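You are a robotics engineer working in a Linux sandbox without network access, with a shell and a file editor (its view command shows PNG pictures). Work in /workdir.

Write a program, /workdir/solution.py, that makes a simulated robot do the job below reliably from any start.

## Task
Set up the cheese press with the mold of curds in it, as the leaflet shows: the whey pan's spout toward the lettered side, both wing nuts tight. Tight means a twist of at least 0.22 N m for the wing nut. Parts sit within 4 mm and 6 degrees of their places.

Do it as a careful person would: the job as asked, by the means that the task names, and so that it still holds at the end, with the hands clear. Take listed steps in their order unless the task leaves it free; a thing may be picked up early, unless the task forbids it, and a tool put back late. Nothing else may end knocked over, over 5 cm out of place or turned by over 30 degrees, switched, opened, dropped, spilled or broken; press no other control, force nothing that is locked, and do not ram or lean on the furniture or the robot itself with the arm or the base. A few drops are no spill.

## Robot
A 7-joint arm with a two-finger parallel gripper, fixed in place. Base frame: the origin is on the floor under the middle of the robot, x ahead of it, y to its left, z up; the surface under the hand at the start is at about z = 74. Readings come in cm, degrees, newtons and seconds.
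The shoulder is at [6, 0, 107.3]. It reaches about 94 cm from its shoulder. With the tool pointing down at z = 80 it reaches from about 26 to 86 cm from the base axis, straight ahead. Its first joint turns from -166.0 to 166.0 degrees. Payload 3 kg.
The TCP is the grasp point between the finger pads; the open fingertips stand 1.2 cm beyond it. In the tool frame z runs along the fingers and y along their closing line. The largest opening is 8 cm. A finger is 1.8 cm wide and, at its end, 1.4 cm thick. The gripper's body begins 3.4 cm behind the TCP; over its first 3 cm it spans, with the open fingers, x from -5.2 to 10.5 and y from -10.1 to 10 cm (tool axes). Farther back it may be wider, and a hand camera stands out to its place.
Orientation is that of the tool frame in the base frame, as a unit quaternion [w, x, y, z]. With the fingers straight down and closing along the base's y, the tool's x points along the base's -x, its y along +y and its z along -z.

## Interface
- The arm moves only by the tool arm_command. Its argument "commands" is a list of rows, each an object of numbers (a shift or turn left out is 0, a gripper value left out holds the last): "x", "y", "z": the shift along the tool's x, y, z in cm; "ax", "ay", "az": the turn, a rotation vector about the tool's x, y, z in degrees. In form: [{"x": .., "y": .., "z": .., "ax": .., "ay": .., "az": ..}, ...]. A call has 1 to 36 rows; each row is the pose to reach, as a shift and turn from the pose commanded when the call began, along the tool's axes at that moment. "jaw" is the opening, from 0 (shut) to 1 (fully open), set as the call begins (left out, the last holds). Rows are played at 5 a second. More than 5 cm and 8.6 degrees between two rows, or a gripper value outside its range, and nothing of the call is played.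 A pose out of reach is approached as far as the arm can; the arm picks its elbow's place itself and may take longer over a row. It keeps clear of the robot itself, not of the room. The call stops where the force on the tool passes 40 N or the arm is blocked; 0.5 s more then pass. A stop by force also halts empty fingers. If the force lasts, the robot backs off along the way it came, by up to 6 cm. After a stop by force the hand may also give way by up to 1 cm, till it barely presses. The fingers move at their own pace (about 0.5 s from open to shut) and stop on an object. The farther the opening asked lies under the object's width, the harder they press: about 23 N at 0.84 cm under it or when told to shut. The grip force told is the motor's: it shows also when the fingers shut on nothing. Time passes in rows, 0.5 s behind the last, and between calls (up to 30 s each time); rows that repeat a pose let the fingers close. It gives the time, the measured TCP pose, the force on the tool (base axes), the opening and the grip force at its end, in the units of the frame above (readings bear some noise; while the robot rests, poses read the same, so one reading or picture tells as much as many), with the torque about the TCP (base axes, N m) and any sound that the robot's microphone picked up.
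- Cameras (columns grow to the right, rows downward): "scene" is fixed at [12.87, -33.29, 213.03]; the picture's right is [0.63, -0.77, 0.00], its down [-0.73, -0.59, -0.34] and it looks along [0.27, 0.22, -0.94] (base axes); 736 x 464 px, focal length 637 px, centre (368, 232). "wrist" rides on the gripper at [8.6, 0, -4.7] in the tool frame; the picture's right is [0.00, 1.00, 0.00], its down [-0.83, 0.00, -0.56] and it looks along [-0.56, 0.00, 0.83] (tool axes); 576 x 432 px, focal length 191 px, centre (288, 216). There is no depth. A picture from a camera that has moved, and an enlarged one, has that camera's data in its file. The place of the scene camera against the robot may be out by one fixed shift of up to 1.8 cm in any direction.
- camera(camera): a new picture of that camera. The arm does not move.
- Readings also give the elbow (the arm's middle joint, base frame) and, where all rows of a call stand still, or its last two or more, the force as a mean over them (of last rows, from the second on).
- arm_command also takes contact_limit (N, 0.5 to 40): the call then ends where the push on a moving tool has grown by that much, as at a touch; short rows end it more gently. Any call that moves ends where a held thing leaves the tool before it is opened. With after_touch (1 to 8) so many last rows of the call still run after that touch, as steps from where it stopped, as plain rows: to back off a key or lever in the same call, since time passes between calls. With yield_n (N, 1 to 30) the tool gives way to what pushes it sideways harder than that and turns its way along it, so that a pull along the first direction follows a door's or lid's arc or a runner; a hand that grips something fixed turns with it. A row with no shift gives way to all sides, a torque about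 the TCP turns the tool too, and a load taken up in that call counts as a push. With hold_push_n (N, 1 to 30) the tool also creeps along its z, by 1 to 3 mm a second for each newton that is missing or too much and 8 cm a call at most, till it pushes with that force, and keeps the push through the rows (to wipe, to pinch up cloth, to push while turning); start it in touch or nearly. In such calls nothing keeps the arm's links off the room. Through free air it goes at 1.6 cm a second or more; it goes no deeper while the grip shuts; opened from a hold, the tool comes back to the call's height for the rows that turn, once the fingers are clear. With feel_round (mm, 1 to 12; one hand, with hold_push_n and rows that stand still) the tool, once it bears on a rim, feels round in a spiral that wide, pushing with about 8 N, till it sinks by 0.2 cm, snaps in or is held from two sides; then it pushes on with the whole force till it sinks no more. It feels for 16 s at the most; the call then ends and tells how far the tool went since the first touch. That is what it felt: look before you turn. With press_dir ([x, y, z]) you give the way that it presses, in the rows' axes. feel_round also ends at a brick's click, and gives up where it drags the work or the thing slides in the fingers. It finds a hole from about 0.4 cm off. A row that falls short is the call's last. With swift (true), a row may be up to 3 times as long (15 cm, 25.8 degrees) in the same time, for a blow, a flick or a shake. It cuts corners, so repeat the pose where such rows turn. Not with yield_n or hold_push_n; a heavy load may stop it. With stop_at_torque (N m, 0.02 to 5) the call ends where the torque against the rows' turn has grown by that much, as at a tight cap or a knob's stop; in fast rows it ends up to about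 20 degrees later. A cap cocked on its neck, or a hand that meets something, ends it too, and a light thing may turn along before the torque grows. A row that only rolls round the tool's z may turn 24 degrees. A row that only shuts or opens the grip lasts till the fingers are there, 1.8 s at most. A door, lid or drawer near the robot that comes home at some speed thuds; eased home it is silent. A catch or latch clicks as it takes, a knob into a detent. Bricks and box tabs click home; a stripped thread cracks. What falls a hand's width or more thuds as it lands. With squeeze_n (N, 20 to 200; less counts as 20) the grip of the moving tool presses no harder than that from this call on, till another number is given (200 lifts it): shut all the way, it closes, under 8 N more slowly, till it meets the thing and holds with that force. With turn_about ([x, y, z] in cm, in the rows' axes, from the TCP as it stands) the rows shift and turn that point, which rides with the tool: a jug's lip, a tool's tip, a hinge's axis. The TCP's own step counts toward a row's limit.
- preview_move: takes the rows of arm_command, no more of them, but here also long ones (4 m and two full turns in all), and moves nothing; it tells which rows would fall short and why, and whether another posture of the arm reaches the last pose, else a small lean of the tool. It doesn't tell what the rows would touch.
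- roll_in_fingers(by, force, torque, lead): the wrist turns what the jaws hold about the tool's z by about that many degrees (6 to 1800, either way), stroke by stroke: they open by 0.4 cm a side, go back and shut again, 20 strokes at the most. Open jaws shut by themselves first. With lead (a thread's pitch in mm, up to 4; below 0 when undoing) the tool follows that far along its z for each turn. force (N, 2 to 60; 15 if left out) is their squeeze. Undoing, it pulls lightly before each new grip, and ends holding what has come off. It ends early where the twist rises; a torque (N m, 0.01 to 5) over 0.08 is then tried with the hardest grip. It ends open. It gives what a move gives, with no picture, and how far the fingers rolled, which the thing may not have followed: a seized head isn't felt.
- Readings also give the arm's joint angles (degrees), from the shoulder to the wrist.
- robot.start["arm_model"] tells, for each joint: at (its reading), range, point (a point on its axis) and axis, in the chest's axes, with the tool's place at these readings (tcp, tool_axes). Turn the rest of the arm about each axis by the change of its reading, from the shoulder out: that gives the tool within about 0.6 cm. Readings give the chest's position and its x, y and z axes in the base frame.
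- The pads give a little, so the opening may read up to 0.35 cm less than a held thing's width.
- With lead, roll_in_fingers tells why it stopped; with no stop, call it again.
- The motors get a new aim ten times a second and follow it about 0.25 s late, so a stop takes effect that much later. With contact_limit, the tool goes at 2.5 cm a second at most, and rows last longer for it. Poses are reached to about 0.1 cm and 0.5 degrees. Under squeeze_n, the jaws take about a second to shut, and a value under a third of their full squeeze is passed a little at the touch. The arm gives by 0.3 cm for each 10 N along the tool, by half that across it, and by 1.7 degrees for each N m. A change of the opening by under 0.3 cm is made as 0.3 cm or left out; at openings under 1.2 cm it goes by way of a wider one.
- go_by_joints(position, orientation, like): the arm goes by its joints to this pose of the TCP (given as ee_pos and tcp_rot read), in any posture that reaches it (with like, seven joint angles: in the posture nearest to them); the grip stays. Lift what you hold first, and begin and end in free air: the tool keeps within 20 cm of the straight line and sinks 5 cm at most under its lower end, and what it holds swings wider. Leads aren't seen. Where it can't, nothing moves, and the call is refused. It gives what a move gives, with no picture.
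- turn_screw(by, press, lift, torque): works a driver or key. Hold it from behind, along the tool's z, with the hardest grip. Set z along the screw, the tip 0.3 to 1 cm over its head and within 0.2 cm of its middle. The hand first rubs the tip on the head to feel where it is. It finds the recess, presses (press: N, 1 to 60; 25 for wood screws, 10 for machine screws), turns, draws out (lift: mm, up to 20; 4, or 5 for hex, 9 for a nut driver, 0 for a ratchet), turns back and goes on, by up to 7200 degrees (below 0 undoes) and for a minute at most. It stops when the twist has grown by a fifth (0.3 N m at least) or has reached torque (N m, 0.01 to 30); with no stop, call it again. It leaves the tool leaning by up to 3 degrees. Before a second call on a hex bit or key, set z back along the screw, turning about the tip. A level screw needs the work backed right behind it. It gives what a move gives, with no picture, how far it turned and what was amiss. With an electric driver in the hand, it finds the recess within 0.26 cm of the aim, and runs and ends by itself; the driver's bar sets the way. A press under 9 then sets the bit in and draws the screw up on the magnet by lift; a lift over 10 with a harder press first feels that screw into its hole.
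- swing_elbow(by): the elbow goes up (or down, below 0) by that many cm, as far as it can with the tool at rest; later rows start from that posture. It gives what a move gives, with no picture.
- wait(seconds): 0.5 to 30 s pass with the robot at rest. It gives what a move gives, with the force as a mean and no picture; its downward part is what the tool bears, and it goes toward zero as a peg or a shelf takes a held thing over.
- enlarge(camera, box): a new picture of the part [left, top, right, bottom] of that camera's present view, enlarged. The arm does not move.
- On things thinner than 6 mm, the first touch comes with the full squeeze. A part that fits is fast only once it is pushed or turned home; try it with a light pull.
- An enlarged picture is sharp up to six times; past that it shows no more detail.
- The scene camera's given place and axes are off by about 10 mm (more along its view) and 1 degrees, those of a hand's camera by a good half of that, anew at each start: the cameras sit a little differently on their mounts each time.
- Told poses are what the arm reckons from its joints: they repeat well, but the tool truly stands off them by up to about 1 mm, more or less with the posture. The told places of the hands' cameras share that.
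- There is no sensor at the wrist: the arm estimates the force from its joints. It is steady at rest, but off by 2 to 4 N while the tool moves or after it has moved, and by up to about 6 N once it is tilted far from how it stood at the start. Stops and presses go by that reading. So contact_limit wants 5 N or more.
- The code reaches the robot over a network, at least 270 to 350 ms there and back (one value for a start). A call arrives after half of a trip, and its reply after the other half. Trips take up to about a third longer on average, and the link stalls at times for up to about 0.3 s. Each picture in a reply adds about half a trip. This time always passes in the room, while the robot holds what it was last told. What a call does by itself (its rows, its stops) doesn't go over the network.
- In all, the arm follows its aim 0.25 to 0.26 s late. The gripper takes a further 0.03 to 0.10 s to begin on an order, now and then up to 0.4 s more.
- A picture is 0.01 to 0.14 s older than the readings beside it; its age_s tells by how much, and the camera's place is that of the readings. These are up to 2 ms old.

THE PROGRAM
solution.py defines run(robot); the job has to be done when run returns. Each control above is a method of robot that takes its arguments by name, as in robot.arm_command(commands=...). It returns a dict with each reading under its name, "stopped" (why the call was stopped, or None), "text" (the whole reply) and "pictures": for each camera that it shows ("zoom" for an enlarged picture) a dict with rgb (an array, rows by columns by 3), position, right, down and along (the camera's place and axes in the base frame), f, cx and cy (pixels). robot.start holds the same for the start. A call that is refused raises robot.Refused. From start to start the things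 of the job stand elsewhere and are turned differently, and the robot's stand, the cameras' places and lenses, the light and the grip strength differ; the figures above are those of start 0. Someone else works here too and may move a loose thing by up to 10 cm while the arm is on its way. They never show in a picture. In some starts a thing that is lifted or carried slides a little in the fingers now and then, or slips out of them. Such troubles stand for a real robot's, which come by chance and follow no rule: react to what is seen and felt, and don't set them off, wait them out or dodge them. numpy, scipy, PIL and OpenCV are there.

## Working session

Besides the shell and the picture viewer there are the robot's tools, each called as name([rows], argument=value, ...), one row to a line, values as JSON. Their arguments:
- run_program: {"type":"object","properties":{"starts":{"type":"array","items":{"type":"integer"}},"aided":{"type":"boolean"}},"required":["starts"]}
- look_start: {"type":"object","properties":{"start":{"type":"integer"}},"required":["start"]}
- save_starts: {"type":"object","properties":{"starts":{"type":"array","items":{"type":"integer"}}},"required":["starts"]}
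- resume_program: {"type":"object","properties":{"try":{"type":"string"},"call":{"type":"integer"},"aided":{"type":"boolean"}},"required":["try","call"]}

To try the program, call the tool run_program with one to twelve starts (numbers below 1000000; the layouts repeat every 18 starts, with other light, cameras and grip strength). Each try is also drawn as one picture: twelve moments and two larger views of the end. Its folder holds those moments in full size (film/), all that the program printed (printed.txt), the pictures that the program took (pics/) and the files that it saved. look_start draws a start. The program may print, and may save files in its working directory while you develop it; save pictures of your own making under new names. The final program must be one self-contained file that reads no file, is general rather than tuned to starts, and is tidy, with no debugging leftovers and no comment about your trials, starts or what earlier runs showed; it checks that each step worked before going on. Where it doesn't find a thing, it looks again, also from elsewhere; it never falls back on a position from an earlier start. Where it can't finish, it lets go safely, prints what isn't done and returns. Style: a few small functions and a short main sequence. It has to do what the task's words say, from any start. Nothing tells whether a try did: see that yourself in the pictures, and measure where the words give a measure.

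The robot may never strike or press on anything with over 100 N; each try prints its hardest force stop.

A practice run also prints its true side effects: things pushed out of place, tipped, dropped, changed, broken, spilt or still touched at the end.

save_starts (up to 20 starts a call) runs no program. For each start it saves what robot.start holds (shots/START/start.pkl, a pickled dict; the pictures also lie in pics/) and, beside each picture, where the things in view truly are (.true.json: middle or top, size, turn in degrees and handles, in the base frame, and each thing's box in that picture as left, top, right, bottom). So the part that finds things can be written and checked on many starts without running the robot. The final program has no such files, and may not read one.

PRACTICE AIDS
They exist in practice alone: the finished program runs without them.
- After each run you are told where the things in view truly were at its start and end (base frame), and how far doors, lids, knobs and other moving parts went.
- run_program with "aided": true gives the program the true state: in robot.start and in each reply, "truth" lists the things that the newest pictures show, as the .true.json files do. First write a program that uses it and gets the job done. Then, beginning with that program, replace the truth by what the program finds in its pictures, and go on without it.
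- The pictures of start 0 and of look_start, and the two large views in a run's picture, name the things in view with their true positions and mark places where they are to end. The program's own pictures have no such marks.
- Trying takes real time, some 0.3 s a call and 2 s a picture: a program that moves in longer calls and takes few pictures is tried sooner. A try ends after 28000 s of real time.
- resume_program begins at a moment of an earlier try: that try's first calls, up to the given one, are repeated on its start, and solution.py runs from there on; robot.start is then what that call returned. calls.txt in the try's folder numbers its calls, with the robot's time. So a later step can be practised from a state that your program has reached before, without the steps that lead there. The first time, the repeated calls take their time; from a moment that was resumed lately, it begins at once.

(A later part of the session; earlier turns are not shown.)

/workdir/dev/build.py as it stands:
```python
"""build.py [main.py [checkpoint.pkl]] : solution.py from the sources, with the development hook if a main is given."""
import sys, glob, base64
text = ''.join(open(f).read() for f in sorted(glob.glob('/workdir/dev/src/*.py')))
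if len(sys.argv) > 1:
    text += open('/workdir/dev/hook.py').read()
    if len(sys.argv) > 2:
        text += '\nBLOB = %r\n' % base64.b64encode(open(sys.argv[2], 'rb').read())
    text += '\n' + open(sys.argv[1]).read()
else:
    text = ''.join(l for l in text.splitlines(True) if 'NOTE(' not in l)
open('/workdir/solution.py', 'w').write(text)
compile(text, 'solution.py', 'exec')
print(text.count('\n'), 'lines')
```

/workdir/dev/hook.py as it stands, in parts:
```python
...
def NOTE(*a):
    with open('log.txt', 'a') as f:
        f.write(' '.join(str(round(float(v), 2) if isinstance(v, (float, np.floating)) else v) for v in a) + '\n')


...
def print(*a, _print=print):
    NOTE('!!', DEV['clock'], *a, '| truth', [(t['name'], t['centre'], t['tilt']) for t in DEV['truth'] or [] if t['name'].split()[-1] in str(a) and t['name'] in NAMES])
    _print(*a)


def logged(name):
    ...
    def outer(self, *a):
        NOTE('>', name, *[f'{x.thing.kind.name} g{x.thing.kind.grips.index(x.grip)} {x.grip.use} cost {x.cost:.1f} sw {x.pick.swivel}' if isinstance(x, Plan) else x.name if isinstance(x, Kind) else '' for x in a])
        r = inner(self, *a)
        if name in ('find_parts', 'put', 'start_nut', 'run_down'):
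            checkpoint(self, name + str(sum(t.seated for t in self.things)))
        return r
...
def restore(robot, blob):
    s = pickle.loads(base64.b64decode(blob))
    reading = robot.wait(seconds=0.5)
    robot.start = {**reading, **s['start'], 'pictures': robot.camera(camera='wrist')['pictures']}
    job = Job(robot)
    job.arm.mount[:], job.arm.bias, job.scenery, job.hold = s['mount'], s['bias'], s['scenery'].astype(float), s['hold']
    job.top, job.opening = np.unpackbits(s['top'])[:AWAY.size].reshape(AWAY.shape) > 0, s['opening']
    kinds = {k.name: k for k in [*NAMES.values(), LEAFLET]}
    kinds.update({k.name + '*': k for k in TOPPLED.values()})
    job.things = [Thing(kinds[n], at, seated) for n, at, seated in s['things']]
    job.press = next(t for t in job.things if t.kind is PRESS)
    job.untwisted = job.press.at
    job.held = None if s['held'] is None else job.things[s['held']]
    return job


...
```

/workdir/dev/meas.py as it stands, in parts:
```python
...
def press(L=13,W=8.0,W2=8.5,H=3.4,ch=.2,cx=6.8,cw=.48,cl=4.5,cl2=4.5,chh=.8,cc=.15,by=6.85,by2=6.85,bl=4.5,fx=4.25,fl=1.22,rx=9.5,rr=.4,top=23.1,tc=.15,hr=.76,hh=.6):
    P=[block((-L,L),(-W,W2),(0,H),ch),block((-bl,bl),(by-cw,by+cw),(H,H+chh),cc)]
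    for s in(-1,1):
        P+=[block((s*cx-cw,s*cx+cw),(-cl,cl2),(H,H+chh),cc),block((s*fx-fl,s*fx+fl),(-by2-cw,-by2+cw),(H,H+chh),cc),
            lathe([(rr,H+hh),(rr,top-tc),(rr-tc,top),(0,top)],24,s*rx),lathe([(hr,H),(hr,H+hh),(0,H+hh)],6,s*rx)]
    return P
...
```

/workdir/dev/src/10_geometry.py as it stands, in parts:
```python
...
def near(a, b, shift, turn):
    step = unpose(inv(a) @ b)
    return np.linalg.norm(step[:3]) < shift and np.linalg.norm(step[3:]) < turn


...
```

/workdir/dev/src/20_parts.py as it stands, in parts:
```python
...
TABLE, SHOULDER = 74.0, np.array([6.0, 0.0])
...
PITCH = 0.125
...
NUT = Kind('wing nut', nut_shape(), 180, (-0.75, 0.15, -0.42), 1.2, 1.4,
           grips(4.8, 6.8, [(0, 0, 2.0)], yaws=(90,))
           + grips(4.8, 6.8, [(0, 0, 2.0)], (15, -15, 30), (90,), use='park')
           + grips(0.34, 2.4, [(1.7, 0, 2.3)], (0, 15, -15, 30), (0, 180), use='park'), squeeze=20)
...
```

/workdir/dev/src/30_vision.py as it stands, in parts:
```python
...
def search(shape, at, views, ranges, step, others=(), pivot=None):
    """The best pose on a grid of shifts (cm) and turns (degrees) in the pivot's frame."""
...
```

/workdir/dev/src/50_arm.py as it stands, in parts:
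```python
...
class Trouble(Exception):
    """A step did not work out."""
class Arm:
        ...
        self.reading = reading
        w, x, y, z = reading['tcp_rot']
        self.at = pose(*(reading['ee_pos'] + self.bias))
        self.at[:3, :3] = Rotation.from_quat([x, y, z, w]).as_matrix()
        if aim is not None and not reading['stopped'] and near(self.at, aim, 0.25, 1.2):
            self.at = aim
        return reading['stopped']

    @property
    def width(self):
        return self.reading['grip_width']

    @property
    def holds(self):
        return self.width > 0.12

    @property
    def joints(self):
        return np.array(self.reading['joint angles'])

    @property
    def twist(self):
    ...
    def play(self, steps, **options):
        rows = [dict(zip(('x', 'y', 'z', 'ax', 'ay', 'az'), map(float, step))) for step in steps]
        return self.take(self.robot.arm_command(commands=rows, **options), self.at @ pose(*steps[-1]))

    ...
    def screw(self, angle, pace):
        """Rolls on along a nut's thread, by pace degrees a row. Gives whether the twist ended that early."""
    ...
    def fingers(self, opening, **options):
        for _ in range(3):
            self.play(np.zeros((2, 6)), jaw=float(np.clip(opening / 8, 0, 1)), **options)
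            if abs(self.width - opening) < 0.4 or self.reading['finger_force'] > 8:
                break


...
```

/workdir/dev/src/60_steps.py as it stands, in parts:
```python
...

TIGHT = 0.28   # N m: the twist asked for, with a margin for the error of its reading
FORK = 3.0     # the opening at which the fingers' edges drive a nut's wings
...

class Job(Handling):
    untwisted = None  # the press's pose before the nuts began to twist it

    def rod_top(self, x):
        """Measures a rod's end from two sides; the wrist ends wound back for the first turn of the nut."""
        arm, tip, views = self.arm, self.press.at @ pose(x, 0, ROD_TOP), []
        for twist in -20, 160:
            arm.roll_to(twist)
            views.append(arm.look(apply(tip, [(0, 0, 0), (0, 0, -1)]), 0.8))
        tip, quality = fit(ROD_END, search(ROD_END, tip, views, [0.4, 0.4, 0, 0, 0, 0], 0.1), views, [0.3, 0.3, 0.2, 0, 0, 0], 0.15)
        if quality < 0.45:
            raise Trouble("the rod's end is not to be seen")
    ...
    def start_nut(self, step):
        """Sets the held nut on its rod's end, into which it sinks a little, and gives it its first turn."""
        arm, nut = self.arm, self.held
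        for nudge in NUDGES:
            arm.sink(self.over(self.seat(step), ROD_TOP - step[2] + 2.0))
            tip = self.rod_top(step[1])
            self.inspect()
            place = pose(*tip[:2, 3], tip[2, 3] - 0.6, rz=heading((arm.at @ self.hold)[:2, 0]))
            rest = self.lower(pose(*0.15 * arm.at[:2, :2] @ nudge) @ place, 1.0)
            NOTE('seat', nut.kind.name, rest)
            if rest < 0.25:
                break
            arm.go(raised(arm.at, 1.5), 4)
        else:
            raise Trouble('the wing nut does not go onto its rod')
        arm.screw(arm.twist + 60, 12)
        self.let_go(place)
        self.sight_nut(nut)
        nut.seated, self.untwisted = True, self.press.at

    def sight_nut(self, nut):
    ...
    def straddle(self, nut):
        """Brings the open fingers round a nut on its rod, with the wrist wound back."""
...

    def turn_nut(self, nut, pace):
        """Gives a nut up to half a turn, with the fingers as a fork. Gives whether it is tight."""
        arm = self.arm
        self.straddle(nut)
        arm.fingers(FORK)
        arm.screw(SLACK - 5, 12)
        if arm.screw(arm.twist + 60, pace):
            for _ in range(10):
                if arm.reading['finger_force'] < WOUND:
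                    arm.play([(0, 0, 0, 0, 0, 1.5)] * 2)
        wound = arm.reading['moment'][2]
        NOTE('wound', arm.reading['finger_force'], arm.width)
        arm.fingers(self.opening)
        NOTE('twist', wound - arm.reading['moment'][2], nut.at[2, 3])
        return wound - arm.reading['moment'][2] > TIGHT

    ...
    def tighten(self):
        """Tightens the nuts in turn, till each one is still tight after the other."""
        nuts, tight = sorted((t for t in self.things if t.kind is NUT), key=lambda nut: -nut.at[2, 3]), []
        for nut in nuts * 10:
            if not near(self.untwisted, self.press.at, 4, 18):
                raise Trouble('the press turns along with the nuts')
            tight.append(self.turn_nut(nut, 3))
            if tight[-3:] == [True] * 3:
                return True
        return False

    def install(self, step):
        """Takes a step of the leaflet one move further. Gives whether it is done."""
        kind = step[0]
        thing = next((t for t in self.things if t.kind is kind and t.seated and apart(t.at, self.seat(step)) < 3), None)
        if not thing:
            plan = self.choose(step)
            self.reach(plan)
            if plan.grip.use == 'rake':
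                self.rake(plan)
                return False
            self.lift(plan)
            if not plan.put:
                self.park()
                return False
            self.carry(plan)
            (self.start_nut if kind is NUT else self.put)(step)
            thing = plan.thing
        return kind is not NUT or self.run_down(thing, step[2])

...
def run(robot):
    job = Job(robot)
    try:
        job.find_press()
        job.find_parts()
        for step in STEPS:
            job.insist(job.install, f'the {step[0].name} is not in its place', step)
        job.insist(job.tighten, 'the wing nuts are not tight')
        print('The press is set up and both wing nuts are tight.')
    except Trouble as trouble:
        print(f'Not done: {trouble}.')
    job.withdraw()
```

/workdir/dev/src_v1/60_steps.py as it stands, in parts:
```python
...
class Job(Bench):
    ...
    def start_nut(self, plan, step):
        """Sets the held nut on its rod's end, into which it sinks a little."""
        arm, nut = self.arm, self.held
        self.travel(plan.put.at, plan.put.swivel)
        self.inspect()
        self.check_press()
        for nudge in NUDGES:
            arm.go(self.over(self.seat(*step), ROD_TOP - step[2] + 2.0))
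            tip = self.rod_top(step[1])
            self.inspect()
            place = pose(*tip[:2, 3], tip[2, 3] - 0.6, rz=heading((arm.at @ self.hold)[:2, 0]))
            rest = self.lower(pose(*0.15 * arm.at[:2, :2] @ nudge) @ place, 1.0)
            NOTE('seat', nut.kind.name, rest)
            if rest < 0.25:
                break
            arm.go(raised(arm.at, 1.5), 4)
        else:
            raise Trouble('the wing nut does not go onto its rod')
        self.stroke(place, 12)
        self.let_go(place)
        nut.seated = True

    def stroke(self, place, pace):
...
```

View /workdir/runs/024_start29/film.png

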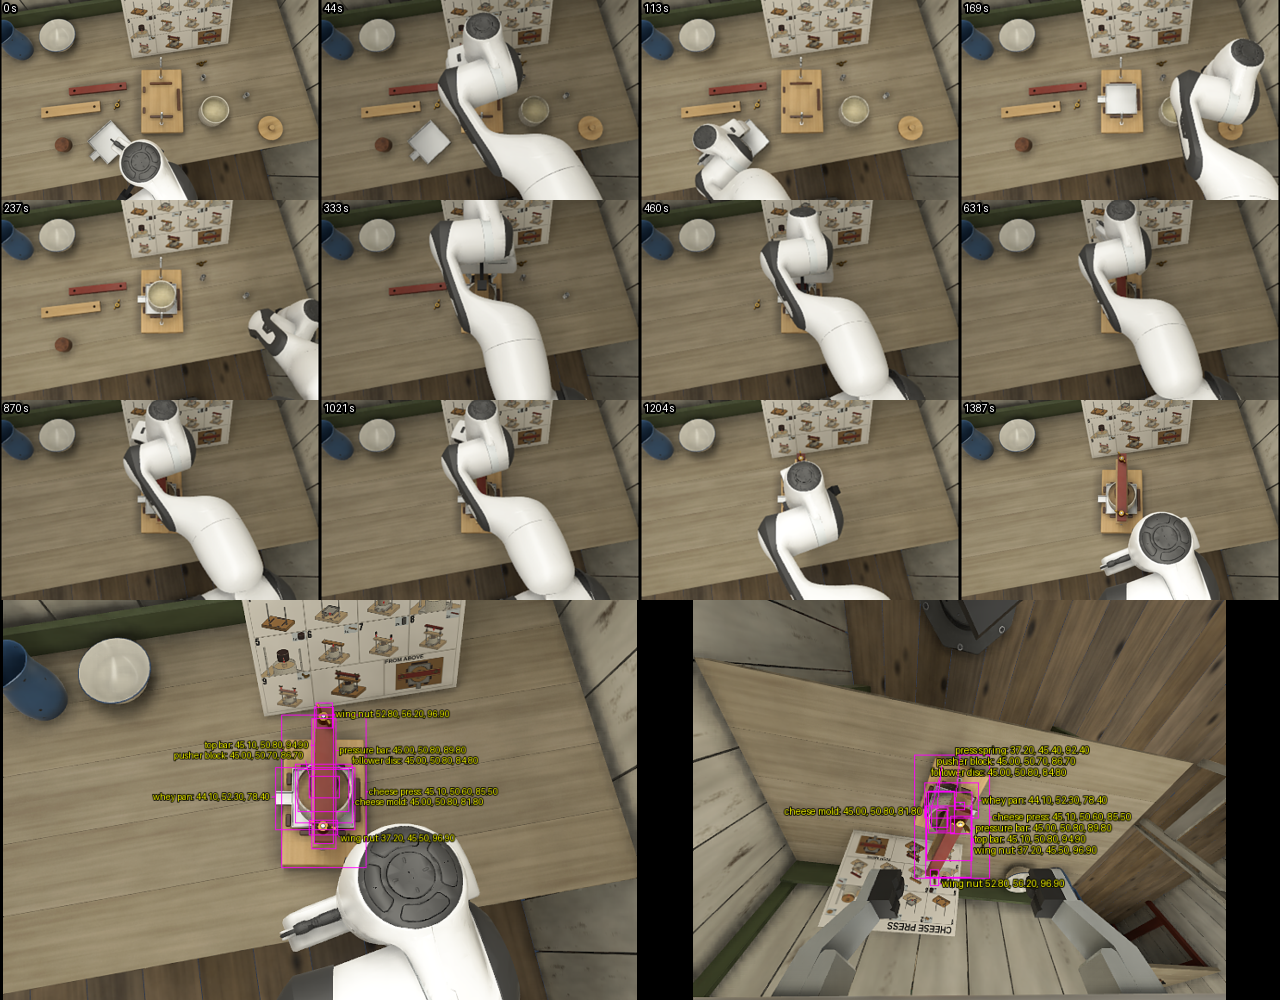

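```bash
cd /workdir; grep -n -B16 -A2 'twist 1\.' runs/024_start29/log.txt | cut -c1-250 | sed 's/\[ *0\. *0\. */[/' | head -64
```

```text
485-   #384 1291s arm 2 [0. 0. 0. 0.] {'jaw': 0.85} -> [ 37.29  45.36 103.72] F [-0.6 -0.3 -0.3] M [ 0.08 -0.02 -0.03] w 6.85 0.2 -90  
486- fit p70 cheese press q 0.81 at [44.69 50.99 74.  ] tilt 0.0 moved [ 0.02 -0.01  0.    0.    0.    0.06] err [-0.26  0.09  0.  ] -0.1 true tilt 0
487- fit p71 wing nut q 0.83 at [37.06 45.45 95.69] tilt 0.0 moved [ 0.05  0.03 -0.02  0.    0.   -0.18] err [-0.14  0.05 -0.01] 0.4 true tilt 0
488-   #387 1296s arm 13 [-0.11  0.06  6.11  0.03 -0.11 -0.09] {'contact_limit': 12} -> [37.22 45.36 97.57] F [-1.2 -0.6 -1.1] M [ 0.   -0.25  0.16] w 6.85 0.1 [ 61   7  -6 125   1  48 -91]  
489- fit p72 wing nut q 0.84 at [37.09 45.42 95.69] tilt 0.0 moved [-0.04 -0.   -0.    0.    0.   -0.29] err [-0.11  0.02 -0.01] 0.1 true tilt 0
490-   #389 1298s arm 3 [0.    0.    0.   50.34]  -> [37.11 45.33 97.58] F [ 0.2 -1.5 -1.9] M [0.14 0.   0.11] w 6.85 0.1 -40  
491-   #390 1299s arm 1 [ 0.02  0.   -0.07 -0.05 -0.09  0.04]  -> [37.13 45.33 97.7 ] F [ 0.  -1.2 -2.1] M [ 0.14 -0.03  0.19] w 6.85 0.1 -41  
492-   #391 1302s arm 2 [0. 0. 0. 0.] {'jaw': 0.38} -> [37.13 45.33 97.69] F [ 0.  -1.1 -2. ] M [ 0.13 -0.03  0.2 ] w 3.01 0.0 -41  
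493-   #392 1303s arm 4 [0.01  0.    0.   24.  ] {'stop_at_torque': 0.3} -> [37.13 45.31 97.68] F [ 0.6 -1.2 -1.2] M [0.15 0.01 0.14] w 3.01 0.0 -17  
494-   #393 1306s arm 27 [0.03  0.    0.   75.49] {'stop_at_torque': 0.3} -> [37.15 45.32 97.68] F [ 1.4 -1.8 -1.1] M [0.14 0.11 0.39] w 2.88 4.7 [ 70   7 -14 125   2  48  -4] stopped in row 6: the torque grew by the amount asked; the c 
495-   #394 1307s arm 2 [0.  0.  0.  1.5]  -> [37.14 45.33 97.68] F [ 1.3 -1.6 -1.5] M [0.06 0.03 0.79] w 2.88 6.1 -3  
496-   #395 1308s arm 2 [0.  0.  0.  1.5]  -> [37.14 45.34 97.68] F [ 1.7 -1.1 -1.7] M [-0.03 -0.02  1.13] w 2.91 7.7 -2  
497-   #396 1309s arm 2 [0.  0.  0.  1.5]  -> [37.13 45.36 97.68] F [ 1.9 -1.  -1.3] M [0.01 0.03 1.61] w 2.94 8.9 -2  
498-   #397 1310s arm 2 [0.  0.  0.  1.5]  -> [37.1  45.41 97.66] F [ 0.5  1.3 -1.1] M [-0.08 -0.03  1.94] w 3.01 11.2 0  
499-wound 11.2 3.01
500-   #398 1312s arm 2 [0. 0. 0. 0.] {'jaw': 0.85} -> [37.14 45.34 97.66] F [ 1.2 -1.3 -0.3] M [0.12 0.17 0.08] w 6.82 0.0 3  
501:twist 1.86 95.69
502-> turn_nut  
503-   #399 1313s arm 3 [-0.02 -0.02 -6.05 -0.    0.   -0.  ]  -> [ 37.14  45.26 103.73] F [ 0.3 -1.2 -1.4] M [ 0.03 -0.09  0.01] w 6.82 0.0 4  
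--
506- fit p73 cheese press q 0.77 at [44.71 50.99 74.  ] tilt 0.0 moved [-0.02  0.02  0.    0.    0.   -0.43] err [-0.24  0.08  0.  ] 0.5 true tilt 0
507- fit p74 wing nut q 0.78 at [52.5  56.5  95.79] tilt 0.0 moved [ 0.01  0.01  0.02  0.    0.   -0.61] err [-0.2   0.1  -0.01] -0.8 true tilt 0
508-   #404 1323s arm 12 [ 0.14 -0.04  5.94  0.15  0.01  0.17] {'contact_limit': 12} -> [52.68 56.41 97.75] F [ 0.4 -2.1  0.2] M [0.23 0.1  0.14] w 6.82 0.1 [ 54  38  -4  76   3  66 -92]  
509- fit p75 wing nut q 0.84 at [52.57 56.46 95.78] tilt 0.0 moved [ 0.03 -0.   -0.01  0.    0.   -0.17] err [-0.13  0.06 -0.02] -0.9 true tilt 0
510-   #406 1325s arm 1 [0.    0.    0.   16.82]  -> [52.67 56.5  97.8 ] F [ 0.6 -1.9 -1.9] M [ 0.07 -0.03  0.17] w 6.82 0.1 -75  
511-   #407 1326s arm 1 [ 0.05  0.03  0.01  0.15 -0.02 -0.09]  -> [52.64 56.35 97.76] F [ 0.  -1.7 -1.6] M [-0.02  0.    0.12] w 6.82 0.1 -76  
512-   #408 1330s arm 2 [0. 0. 0. 0.] {'jaw': 0.38} -> [52.65 56.35 97.76] F [ 0.  -1.7 -1.7] M [-0.02  0.    0.13] w 2.91 0.1 -76  
513-   #409 1331s arm 4 [0.01  0.    0.   24.  ] {'stop_at_torque': 0.3} -> [52.66 56.39 97.76] F [ 0.2 -0.5 -0.3] M [0.1  0.06 0.14] w 2.91 0.1 -54  
514-   #410 1339s arm 20 [0.02  0.    0.   56.27] {'stop_at_torque': 0.3} -> [52.57 56.38 97.76] F [-0.7 -3.9  0.3] M [0.1  0.27 0.25] w 2.98 3.4 [ 66  40 -22  77  15  66  -1]  
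515-   #411 1343s arm 19 [0.02  0.    0.   53.31] {'stop_at_torque': 0.3} -> [52.52 56.43 97.77] F [-0.1 -0.2 -0.6] M [ 0.02 -0.05  0.23] w 2.94 2.4 [ 68  40 -25  77  18  66  26] stopped in row 12: the torque grew by the amount asked; th
516-   #412 1344s arm 2 [0.  0.  0.  1.5]  -> [52.52 56.44 97.77] F [ 0.8 -1.1 -0.3] M [ 0.11 -0.07  0.51] w 3.01 4.8 28  
517-   #413 1345s arm 2 [0.  0.  0.  1.5]  -> [52.53 56.45 97.77] F [ 1.4 -0.7  0.1] M [ 0.06 -0.05  1.02] w 3.07 7.7 29  
518-   #414 1346s arm 2 [0.  0.  0.  1.5]  -> [52.53 56.46 97.77] F [ 1.5 -0.4  0. ] M [ 0.09 -0.06  1.41] w 3.1 8.2 29  
519-   #415 1348s arm 2 [0.  0.  0.  1.5]  -> [52.54 56.41 97.77] F [ 0.9 -3.1  0.3] M [-0.04 -0.1   1.91] w 3.14 9.3 30  
520-wound 9.3 3.14
521-   #416 1349s arm 2 [0. 0. 0. 0.] {'jaw': 0.85} -> [52.55 56.4  97.76] F [ 0.  -0.8 -0.6] M [-0.09 -0.06 -0.02] w 6.82 0.2 33  
522:twist 1.93 95.78
523-> turn_nut  
524-   #417 1350s arm 3 [-0.04  0.02 -5.96  0.   -0.    0.  ]  -> [ 52.58  56.33 103.73] F [-0.9  0.2 -1. ] M [-0.14 -0.02  0.15] w 6.82 0.0 34  
--
527- fit p76 cheese press q 0.84 at [44.68 50.95 74.  ] tilt 0.0 moved [ 0.05  0.01  0.    0.    0.   -0.15] err [-0.28  0.05  0.  ] 0.3 true tilt 0
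528- fit p77 wing nut q 0.87 at [36.99 45.49 95.68] tilt 0.0 moved [ 0.04  0.02 -0.01  0.    0.   -0.95] err [-0.21  0.09 -0.02] -0.2 true tilt 0
529-   #422 1363s arm 13 [-0.08 -0.01  6.11  0.15  0.08  0.07] {'contact_limit': 12} -> [37.11 45.45 97.62] F [ 0.3 -1.4 -0.1] M [ 0.22 -0.09  0.17] w 6.82 0.1 [ 64   7  -9 124   2  48 -91]  
530- fit p78 wing nut q 0.84 at [37.03 45.5  95.67] tilt 0.0 moved [-0.01  0.06 -0.01  0.    0.   -0.44] err [-0.17  0.1  -0.03] -0.6 true tilt 0
531-   #424 1365s arm 4 [0.    0.    0.   62.23]  -> [37.13 45.4  97.63] F [ 0.6 -1.5 -1.5] M [0.03 0.1  0.08] w 6.82 0.1 -30  
532-   #425 1366s arm 1 [ 0.07 -0.02  0.01  0.16 -0.09  0.1 ]  -> [37.12 45.28 97.61] F [ 1.2 -1.3 -1.3] M [ 0.15  0.09 -0.03] w 6.82 0.0 -30  
533-   #426 1370s arm 2 [0. 0. 0. 0.] {'jaw': 0.38} -> [37.11 45.33 97.6 ] F [ 0.9 -1.3 -1.4] M [0.07 0.09 0.01] w 2.94 0.0 -30  
534-   #427 1371s arm 4 [0.01  0.    0.   24.  ] {'stop_at_torque': 0.3} -> [37.13 45.32 97.6 ] F [ 0.1 -0.4 -0.6] M [0.12 0.04 0.02] w 2.94 0.1 -6  
535-   #428 1372s arm 23 [0.02  0.    0.   63.69] {'stop_at_torque': 0.3} -> [37.11 45.33 97.6 ] F [-0.1 -0.7  0.2] M [ 0.11 -0.17  0.19] w 2.94 1.1 [ 73   7 -18 125   3  48  -3] stopped in row 3: the torque grew by the amount asked; the
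536-   #429 1374s arm 2 [0.  0.  0.  1.5]  -> [37.09 45.35 97.61] F [ 0.5 -0.7  0.3] M [ 0.12 -0.02  0.55] w 3.01 3.3 -2  
537-   #430 1375s arm 2 [0.  0.  0.  1.5]  -> [37.08 45.36 97.61] F [ 0.7 -0.5 -0.2] M [0.1  0.05 0.82] w 3.07 4.4 -1  
538-   #431 1376s arm 2 [0.  0.  0.  1.5]  -> [37.08 45.37 97.61] F [ 1.  -0.3  0. ] M [ 0.01 -0.05  1.21] w 3.1 6.5 0  
539-   #432 1377s arm 2 [0.  0.  0.  1.5]  -> [37.07 45.4  97.61] F [ 1.3 -0.3 -0.1] M [ 0.03 -0.08  1.78] w 3.14 8.6 0  
540-   #433 1378s arm 2 [0.  0.  0.  1.5]  -> [37.06 45.44 97.62] F [ 0.3  1.8 -0.3] M [ 0.04 -0.01  2.01] w 3.17 10.3 1  
541-wound 10.3 3.17
542-   #434 1380s arm 2 [0. 0. 0. 0.] {'jaw': 0.85} -> [37.14 45.34 97.6 ] F [ 0.6 -0.6  0.1] M [-0.02  0.1   0.08] w 6.78 0.1 5  
543:twist 1.93 95.67
544-!! 1379.8 DONE | truth []
545-> withdraw
```

```bash
cd /workdir; python3 - <<'EOF'
p='/workdir/dev/src/60_steps.py'; s=open(p).read()
s=s.replace('''    untwisted = None  # the press's pose before the nuts began to twist it

''','')
s=s.replace("        nut.seated, self.untwisted = True, self.press.at\n","        nut.seated = True\n")
s=s.replace('''            if not near(self.untwisted, self.press.at, 4, 18):
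                raise Trouble('the press turns along with the nuts')
''','')
old=s[s.index("TIGHT = 0.28"):s.index("class Job(")]
s=s.replace(old,'''TIGHT = 0.3             # N m: the twist asked for, with a margin for the error of its reading
FORK = 3.0              # the opening at which the fingers' edges drive a nut's wings
SNUG = TABLE + 21.95    # under this height a nut is about to meet the top bar


''')
old=s[s.index("    def turn_nut(self"):s.index("    def install(self")]
new='''    def turn_nut(self, nut):
        """Gives a nut up to half a turn, with the fingers as a fork. Gives whether it is tight."""
        arm = self.arm
        self.straddle(nut)
        arm.fingers(FORK)
        free = arm.torque
        if arm.screw(arm.twist + 60, 12 if nut.at[2, 3] > SNUG else 3):
            for _ in range(12):
                if arm.torque < free + 0.5:
                    arm.play([(0, 0, 0, 0, 0, 1)] * 2)
        wound = arm.torque
        arm.fingers(self.opening)
        NOTE('twist', wound - arm.torque, nut.at[2, 3])
        return wound - arm.torque > TIGHT

    def run_down(self, nut):
        """Screws a nut down to just over the top bar, so that neither nut tips the bars."""
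        for _ in range(20):
            if nut.at[2, 3] < SNUG + PITCH / 2:
                return True
            if self.turn_nut(nut) and nut.at[2, 3] > SNUG + PITCH:
                raise Trouble('a wing nut jams on its rod')
        nut.seated = False
        raise Trouble('a wing nut does not take its thread')

    def tighten(self):
        """Tightens the nuts in turn, till each one is still tight after the other."""
        tight = []
        for nut in [t for t in self.things if t.kind is NUT] * 12:
            tight.append(self.turn_nut(nut))
            if tight[-3:] == [True] * 3:
                return True
        return False

'''
s=s.replace(old,new)
s=s.replace("self.run_down(thing, step[2])","self.run_down(thing)")
open(p,'w').write(s)
p='/workdir/dev/src/50_arm.py'; s=open(p).read()
s=s.replace('''    @property
    def joints(self):''','''    @property
    def torque(self):
        return self.reading['moment'][2]

    @property
    def joints(self):''')
open(p,'w').write(s)
p='/workdir/dev/hook.py'; s=open(p).read()
s=s.replace("    job.untwisted = job.press.at\n","")
open(p,'w').write(s)
EOF
cat > dev/rep.py <<'EOF'
"""rep.py run-prefix : short report of each try's log."""
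import sys, glob, re
for d in sorted(glob.glob(f'/workdir/runs/{sys.argv[1]}*')):
    try: L = open(d + '/log.txt').read().split('\n')
    except FileNotFoundError: print(d, 'no log'); continue
    n = int(d.split('start')[1])
    print('==', d.split('/')[-1], 'layout', n % 18, 'real', [l.split()[-1] for l in L if 'checkpoint' in l][-1:])
    print('   seats', ' '.join(l.split()[-1] for l in L if l.startswith('seat')), '| twists', ' '.join('%s@%s' % tuple(l.split()[1:]) for l in L if l.startswith('twist') and float(l.split()[1]) > 0.17),
          '| strokes', sum(l.startswith('twist') for l in L), '| parks', sum(l.startswith('> park') for l in L), 'rakes', sum(l.startswith('> rake') for l in L),
          '| seeks', [l[7:].strip() for l in L if l.startswith('> seek')])
    for l in L:
        if l.startswith('!!') and 'both wing' not in l: print('  ', l.replace('; the commanded pose is now the measured one', '').replace('| truth []', '')[:190])
        if 'FIND' in l and ('LYING' in l or ('err' in l and 'leaflet' not in l and float(l.split()[-1]) > 1)): print('  ', l[:120])
        if re.search(r'crack|thud|REFUSED', l): print('   SOUND', l[:12], l[-90:])
EOF
python3 dev/build.py dev/main0.py
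```

```text
1551 lines
```

run_program(starts=[36,38,40,41,44,48,49,50,51,52], aided=true)

```text
start 36: the program did not end by itself; ended at 82 s after 53 calls; force stops 0; side effects: none; picture: runs/025_start36/film.png
truly, at the start (base frame, cm): cheese press middle [47.3, 4.0, 85.5], turned -90.0 degrees; whey pan middle [39.8, 31.8, 75.0], turned 33.0 degrees; cheese mold middle [41.9, -18.3, 78.1], turned -29.0 degrees; follower disc middle [40.5, -40.3, 75.6], turned 78.0 degrees; pusher block middle [45.0, 49.0, 76.2], turned 13.0 degrees; pressure bar middle [54.6, 34.6, 74.9], turned -88.0 degrees; press spring middle [34.7, -7.1, 75.7], turned 166.0 degrees; press spring middle [59.7, -9.7, 75.7], turned -70.0 degrees; top bar middle [62.1, 27.2, 74.8], turned -97.0 degrees; wing nut middle [61.0, -21.9, 75.2], turned 139.0 degrees; wing nut middle [58.8, -32.3, 75.2], turned -102.0 degrees; leaflet middle [80.7, -20.7, 87.3], turned -88.0 degrees
truly, at the end (base frame, cm): cheese press middle [47.3, 4.0, 85.5], turned -90.0 degrees; whey pan middle [39.8, 31.8, 75.0], turned 33.0 degrees; cheese mold middle [41.9, -18.3, 78.1], turned -29.0 degrees; follower disc middle [40.5, -40.3, 75.6], turned 78.0 degrees; pusher block middle [45.0, 49.0, 76.2], turned 13.0 degrees; pressure bar middle [54.6, 34.6, 74.9], turned -88.0 degrees; press spring middle [34.7, -7.1, 75.7], turned 166.0 degrees; press spring middle [59.7, -9.7, 75.7], turned -70.0 degrees; top bar middle [62.1, 27.2, 74.8], turned -97.0 degrees; wing nut middle [61.0, -21.9, 75.2], turned 139.0 degrees; wing nut middle [58.8, -32.3, 75.2], turned -102.0 degrees

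start 38: the program ran to its end; ended at 1545 s after 838 calls; force stops 0; side effects: none; picture: runs/025_start38/film.png
truly, at the start (base frame, cm): cheese press middle [50.6, 43.0, 85.5], turned 131.0 degrees; whey pan middle [24.5, 51.9, 75.0], turned 72.0 degrees; cheese mold middle [53.6, 15.0, 78.1], turned -151.0 degrees; follower disc middle [70.9, 10.3, 75.6], turned 74.0 degrees; pusher block middle [13.2, 71.6, 76.2], turned -20.0 degrees; pressure bar middle [29.3, 68.9, 74.9], turned -44.0 degrees; press spring middle [59.2, 55.3, 75.7], turned 62.0 degrees; press spring middle [48.0, 27.4, 75.7], turned -171.0 degrees; top bar middle [36.9, 78.1, 74.8], turned 138.0 degrees; wing nut middle [78.6, 27.8, 75.2], turned -71.0 degrees; wing nut middle [69.3, 33.0, 75.2], turned -81.0 degrees
truly, at the end (base frame, cm): cheese press middle [50.6, 43.0, 85.5], turned 131.0 degrees; whey pan middle [52.0, 44.4, 78.4], turned 131.0 degrees; cheese mold middle [50.9, 43.2, 81.9], turned -49.0 degrees; follower disc middle [51.0, 43.2, 84.8], turned 131.0 degrees; pusher block middle [50.9, 43.2, 86.8], turned -53.0 degrees; pressure bar middle [50.8, 43.3, 89.9], turned -49.0 degrees; press spring middle [44.7, 50.3, 92.5], turned 115.0 degrees; press spring middle [56.9, 36.2, 92.5], turned -175.0 degrees; top bar middle [50.8, 43.3, 95.0], turned 131.0 degrees; wing nut middle [57.1, 36.1, 97.1], turned -154.0 degrees; wing nut middle [-0.1, 70.8, 75.2], turned -41.0 degrees
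Again: the mold is not where it was.
Again: the arm did not arrive (stopped in row 4: the held thing left the tool; the commanded pose is now the measured one).
Again: the wing nut is not where it was.
Again: the wing nut is not to be seen.
Again: the wing nut is not to be seen.
Again: the wing nut is not to be seen.
Again: the wing nut is not to be seen.
Again: the wing nut is not where it was.
Again: the wing nut is not to be seen.
Again: the wing nut is not to be seen.
Not done: the wing nut is not in its place.

start 40: the program ran to its end; ended at 1622 s after 692 calls; force stops 0; side effects: none; picture: runs/025_start40/film.png
truly, at the start (base frame, cm): cheese press middle [36.8, 33.0, 85.5], turned -44.0 degrees; whey pan middle [18.7, 47.8, 75.0], turned -31.0 degrees; cheese mold middle [57.5, 22.0, 78.1], turned -26.0 degrees; follower disc middle [56.8, 3.0, 75.6], turned -53.0 degrees; pusher block middle [5.2, 57.0, 76.2], turned -135.0 degrees; pressure bar middle [29.2, 63.1, 74.9], turned -72.0 degrees; press spring middle [33.3, 20.2, 75.7], turned 168.0 degrees; press spring middle [76.0, 2.1, 75.7], turned -33.0 degrees; top bar middle [50.2, 56.3, 74.8], turned -155.0 degrees; wing nut middle [54.0, 36.9, 75.2], turned -154.0 degrees; wing nut middle [69.2, 17.6, 75.2], turned -162.0 degrees
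truly, at the end (base frame, cm): cheese press middle [36.8, 33.0, 85.5], turned -44.0 degrees; whey pan middle [35.6, 31.6, 78.4], turned -45.0 degrees; cheese mold middle [36.7, 32.8, 81.8], turned 64.0 degrees; follower disc middle [36.6, 32.9, 84.8], turned 8.0 degrees; pusher block middle [36.6, 32.9, 86.7], turned -163.0 degrees; pressure bar middle [36.6, 32.8, 89.8], turned -44.0 degrees; press spring middle [43.4, 26.2, 92.4], turned 168.0 degrees; press spring middle [29.9, 39.2, 92.4], turned 28.0 degrees; top bar middle [36.5, 32.8, 94.9], turned -44.0 degrees; wing nut middle [43.4, 26.2, 96.9], turned 32.0 degrees; wing nut middle [29.9, 39.5, 96.9], turned 141.0 degrees
The press is set up and both wing nuts are tight.

start 41: the program ran to its end; ended at 1421 s after 629 calls; force stops 0; side effects: none; picture: runs/025_start41/film.png
truly, at the start (base frame, cm): cheese press middle [35.5, 46.6, 85.5], turned -67.0 degrees; whey pan middle [7.5, 64.5, 75.0], turned 160.0 degrees; cheese mold middle [49.3, 23.3, 78.1], turned -50.0 degrees; follower disc middle [56.4, 11.3, 75.6], turned -22.0 degrees; pusher block middle [-0.2, 76.0, 76.2], turned 41.0 degrees; pressure bar middle [19.3, 73.9, 74.9], turned -50.0 degrees; press spring middle [28.6, 29.2, 75.7], turned 98.0 degrees; press spring middle [42.7, 61.8, 75.7], turned 137.0 degrees; top bar middle [35.9, 78.4, 74.8], turned -22.0 degrees; wing nut middle [60.2, 27.8, 75.2], turned -53.0 degrees; wing nut middle [59.9, 37.5, 75.2], turned 63.0 degrees
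truly, at the end (base frame, cm): cheese press middle [35.8, 43.6, 85.5], turned -61.0 degrees; whey pan middle [34.2, 42.5, 78.4], turned -61.0 degrees; cheese mold middle [35.7, 43.3, 81.8], turned -19.0 degrees; follower disc middle [35.8, 43.2, 84.8], turned 39.0 degrees; pusher block middle [35.8, 43.2, 86.7], turned 10.0 degrees; pressure bar middle [35.6, 43.5, 89.8], turned -60.0 degrees; press spring middle [30.8, 51.7, 92.4], turned 110.0 degrees; press spring middle [40.0, 35.2, 92.4], turned 168.0 degrees; top bar middle [35.5, 43.4, 94.9], turned -61.0 degrees; wing nut middle [40.3, 35.2, 96.9], turned 43.0 degrees; wing nut middle [30.9, 51.7, 96.9], turned 146.0 degrees
Again: the whey pan is not between the fingers.
Again: the arm did not arrive (stopped in row 3: the held thing left the tool; the commanded pose is now the measured one).
The press is set up and both wing nuts are tight.

start 44: the program ran to its end; ended at 1489 s after 662 calls; force stops 0; side effects: none; picture: runs/025_start44/film.png
truly, at the start (base frame, cm): cheese press middle [42.5, 28.3, 85.5], turned 138.0 degrees; whey pan middle [16.0, 43.9, 75.0], turned -85.0 degrees; cheese mold middle [63.0, 11.2, 78.1], turned 154.0 degrees; follower disc middle [71.0, -7.0, 75.6], turned -139.0 degrees; pusher block middle [51.9, 62.3, 76.2], turned 58.0 degrees; pressure bar middle [27.4, 55.7, 74.9], turned 137.0 degrees; press spring middle [76.2, 15.0, 75.7], turned 178.0 degrees; press spring middle [59.3, 31.1, 75.7], turned -139.0 degrees; top bar middle [39.6, 57.1, 74.8], turned -46.0 degrees; wing nut middle [59.2, 21.6, 75.2], turned -125.0 degrees; wing nut middle [55.4, -1.8, 75.2], turned -68.0 degrees
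truly, at the end (base frame, cm): cheese press middle [42.5, 28.3, 85.5], turned 138.0 degrees; whey pan middle [43.8, 29.7, 78.4], turned 138.0 degrees; cheese mold middle [42.8, 28.5, 81.8], turned 112.0 degrees; follower disc middle [42.8, 28.6, 84.8], turned -61.0 degrees; pusher block middle [42.9, 28.5, 86.7], turned 67.0 degrees; pressure bar middle [42.7, 28.5, 89.8], turned 138.0 degrees; press spring middle [49.6, 22.1, 92.4], turned -166.0 degrees; press spring middle [35.7, 34.8, 92.4], turned -121.0 degrees; top bar middle [42.6, 28.6, 94.9], turned 138.0 degrees; wing nut middle [35.6, 34.8, 96.9], turned -134.0 degrees; wing nut middle [49.7, 22.1, 96.9], turned -67.0 degrees
Again: the arm did not arrive (stopped in row 7: the held thing left the tool; the commanded pose is now the measured one).
Again: the arm did not arrive (stopped in row 7: the held thing left the tool; the commanded pose is now the measured one).
Again: the arm did not arrive (stopped in row 3: the held thing left the tool; the commanded pose is now the measured one).
The press is set up and both wing nuts are tight.

start 48: the program ran to its end; ended at 1994 s after 996 calls; force stops 0; side effects: none; picture: runs/025_start48/film.png
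truly, at the start (base frame, cm): cheese press middle [34.8, 45.7, 85.5], turned -133.0 degrees; whey pan middle [13.4, 57.4, 75.0], turned -167.0 degrees; cheese mold middle [47.5, 23.9, 78.1], turned -86.0 degrees; follower disc middle [57.8, 6.8, 75.6], turned -37.0 degrees; pusher block middle [2.3, 71.3, 76.2], turned 71.0 degrees; pressure bar middle [23.2, 72.9, 74.9], turned -46.0 degrees; press spring middle [55.1, 32.8, 75.7], turned 77.0 degrees; press spring middle [46.6, 41.0, 75.7], turned -156.0 degrees; top bar middle [48.0, 65.5, 74.8], turned 135.0 degrees; wing nut middle [36.6, 29.8, 75.2], turned -123.0 degrees; wing nut middle [53.3, 44.9, 75.2], turned 155.0 degrees; leaflet middle [78.3, 46.5, 87.3], turned -44.0 degrees
truly, at the end (base frame, cm): cheese press middle [34.8, 45.7, 85.5], turned -133.0 degrees; whey pan middle [33.4, 47.1, 78.4], turned -133.0 degrees; cheese mold middle [34.7, 45.9, 81.8], turned -54.0 degrees; follower disc middle [34.6, 45.9, 84.8], turned 11.0 degrees; pusher block middle [34.6, 45.9, 86.7], turned 28.0 degrees; pressure bar middle [34.7, 45.9, 89.8], turned -132.0 degrees; press spring middle [41.0, 52.7, 92.4], turned 94.0 degrees; press spring middle [28.4, 38.9, 92.4], turned 175.0 degrees; top bar middle [34.7, 45.8, 94.9], turned 47.0 degrees; wing nut middle [41.0, 52.8, 96.9], turned -102.0 degrees; wing nut middle [28.1, 38.9, 96.9], turned 55.0 degrees
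The press is set up and both wing nuts are tight.

start 49: the program did not end by itself; ended at 79 s after 55 calls; force stops 0; side effects: none; picture: runs/025_start49/film.png
truly, at the start (base frame, cm): cheese press middle [47.2, 1.0, 85.5], turned -87.0 degrees; whey pan middle [42.0, 28.0, 75.0], turned -6.0 degrees; cheese mold middle [37.5, -23.9, 78.1], turned -121.0 degrees; follower disc middle [51.2, -43.2, 75.6], turned 68.0 degrees; pusher block middle [64.7, 24.7, 76.2], turned -112.0 degrees; pressure bar middle [55.6, 28.0, 74.9], turned -90.0 degrees; press spring middle [63.5, -2.3, 75.7], turned 110.0 degrees; press spring middle [61.6, -24.9, 75.7], turned -109.0 degrees; top bar middle [53.7, 49.7, 74.8], turned 7.0 degrees; wing nut middle [61.1, -20.0, 75.2], turned 11.0 degrees; wing nut middle [55.0, -28.9, 75.2], turned -85.0 degrees
truly, at the end (base frame, cm): cheese press middle [47.2, 1.0, 85.5], turned -87.0 degrees; whey pan middle [42.0, 28.0, 75.0], turned -6.0 degrees; cheese mold middle [37.5, -23.9, 78.1], turned -121.0 degrees; follower disc middle [51.2, -43.2, 75.6], turned 68.0 degrees; pusher block middle [64.7, 24.7, 76.2], turned -112.0 degrees; pressure bar middle [55.6, 28.0, 74.9], turned -90.0 degrees; press spring middle [63.5, -2.3, 75.7], turned 110.0 degrees; press spring middle [61.6, -24.9, 75.7], turned -109.0 degrees; top bar middle [53.7, 49.7, 74.8], turned 7.0 degrees; wing nut middle [61.1, -20.0, 75.2], turned 11.0 degrees; wing nut middle [55.0, -28.9, 75.2], turned -85.0 degrees

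start 50: the program ran to its end; ended at 1606 s after 731 calls; force stops 0; side effects: none; picture: runs/025_start50/film.png
truly, at the start (base frame, cm): cheese press middle [45.9, 6.1, 85.5], turned 174.0 degrees; whey pan middle [39.4, 26.6, 75.0], turned -86.0 degrees; cheese mold middle [43.7, -20.5, 78.1], turned -5.0 degrees; follower disc middle [57.9, -40.8, 75.6], turned 117.0 degrees; pusher block middle [34.6, 45.5, 76.2], turned 157.0 degrees; pressure bar middle [53.1, 34.5, 74.9], turned -81.0 degrees; press spring middle [45.6, -32.6, 75.7], turned -111.0 degrees; press spring middle [40.9, -9.7, 75.7], turned 162.0 degrees; top bar middle [67.5, 36.3, 74.8], turned -116.0 degrees; wing nut middle [56.4, -8.0, 75.2], turned -143.0 degrees; wing nut middle [54.5, -15.2, 75.2], turned -23.0 degrees; leaflet middle [71.8, -9.9, 87.3], turned -92.0 degrees
truly, at the end (base frame, cm): cheese press middle [45.9, 6.1, 85.5], turned 174.0 degrees; whey pan middle [46.1, 7.9, 78.4], turned 174.0 degrees; cheese mold middle [46.0, 6.2, 81.8], turned 35.0 degrees; follower disc middle [46.0, 6.3, 84.8], turned 158.0 degrees; pusher block middle [46.1, 6.2, 86.7], turned 105.0 degrees; pressure bar middle [45.9, 6.2, 89.8], turned 174.0 degrees; press spring middle [55.3, 5.2, 92.4], turned -75.0 degrees; press spring middle [36.5, 7.2, 92.4], turned 163.0 degrees; top bar middle [46.0, 6.2, 94.9], turned 174.0 degrees; wing nut middle [36.4, 7.3, 96.9], turned 97.0 degrees; wing nut middle [55.3, 5.3, 96.9], turned 4.0 degrees
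Again: the spring does not go into its place.
The press is set up and both wing nuts are tight.

start 51: the program ran to its end; ended at 1376 s after 607 calls; force stops 0; side effects: none; picture: runs/025_start51/film.png
truly, at the start (base frame, cm): cheese press middle [40.2, 34.8, 85.5], turned -47.0 degrees; whey pan middle [17.6, 48.9, 75.0], turned -119.0 degrees; cheese mold middle [51.2, 12.8, 78.1], turned 32.0 degrees; follower disc middle [77.9, 10.4, 75.6], turned -175.0 degrees; pusher block middle [28.6, 57.7, 76.2], turned -75.0 degrees; pressure bar middle [25.8, 76.1, 74.9], turned 52.0 degrees; press spring middle [57.0, 46.0, 75.7], turned -143.0 degrees; press spring middle [61.5, 20.2, 75.7], turned -64.0 degrees; top bar middle [44.5, 67.6, 74.8], turned 147.0 degrees; wing nut middle [63.3, 32.0, 75.2], turned -135.0 degrees; wing nut middle [70.0, 23.4, 75.2], turned 108.0 degrees
truly, at the end (base frame, cm): cheese press middle [40.2, 34.8, 85.5], turned -47.0 degrees; whey pan middle [38.8, 33.5, 78.4], turned -47.0 degrees; cheese mold middle [40.0, 34.7, 81.8], turned 91.0 degrees; follower disc middle [40.1, 34.7, 84.8], turned -117.0 degrees; pusher block middle [40.1, 34.7, 86.7], turned -92.0 degrees; pressure bar middle [40.1, 34.7, 89.8], turned -47.0 degrees; press spring middle [33.7, 41.6, 92.4], turned -130.0 degrees; press spring middle [46.4, 27.8, 92.4], turned -21.0 degrees; top bar middle [40.1, 34.8, 94.9], turned 133.0 degrees; wing nut middle [46.5, 27.7, 96.9], turned -59.0 degrees; wing nut middle [33.5, 41.6, 96.9], turned -126.0 degrees
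The press is set up and both wing nuts are tight.

start 52: the program ran to its end; ended at 1624 s after 713 calls; force stops 0; side effects: none; picture: runs/025_start52/film.png
truly, at the start (base frame, cm): cheese press middle [41.8, 34.3, 85.5], turned 25.0 degrees; whey pan middle [23.9, 48.7, 75.0], turned -68.0 degrees; cheese mold middle [54.3, 15.4, 78.1], turned -35.0 degrees; follower disc middle [68.3, 0.4, 75.6], turned -163.0 degrees; pusher block middle [13.3, 63.3, 76.2], turned 134.0 degrees; pressure bar middle [43.9, 75.8, 74.9], turned 140.0 degrees; press spring middle [54.2, 49.8, 75.7], turned 137.0 degrees; top bar middle [40.7, 64.9, 74.8], turned -48.0 degrees; wing nut middle [65.9, 24.7, 75.2], turned 107.0 degrees; wing nut middle [70.3, 14.9, 75.2], turned 56.0 degrees
truly, at the end (base frame, cm): cheese press middle [41.8, 34.3, 85.5], turned 25.0 degrees; whey pan middle [42.5, 32.5, 78.4], turned 25.0 degrees; cheese mold middle [41.8, 34.2, 81.8], turned -10.0 degrees; follower disc middle [41.8, 34.3, 84.8], turned -107.0 degrees; pusher block middle [41.8, 34.3, 86.7], turned 99.0 degrees; pressure bar middle [41.8, 34.1, 89.8], turned -154.0 degrees; press spring middle [33.2, 30.1, 92.4], turned -2.0 degrees; press spring middle [50.4, 38.3, 92.4], turned 162.0 degrees; top bar middle [41.8, 34.2, 94.9], turned -155.0 degrees; wing nut middle [33.3, 30.1, 96.9], turned -136.0 degrees; wing nut middle [50.5, 38.1, 96.9], turned 124.0 degrees
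The press is set up and both wing nuts are tight.
```

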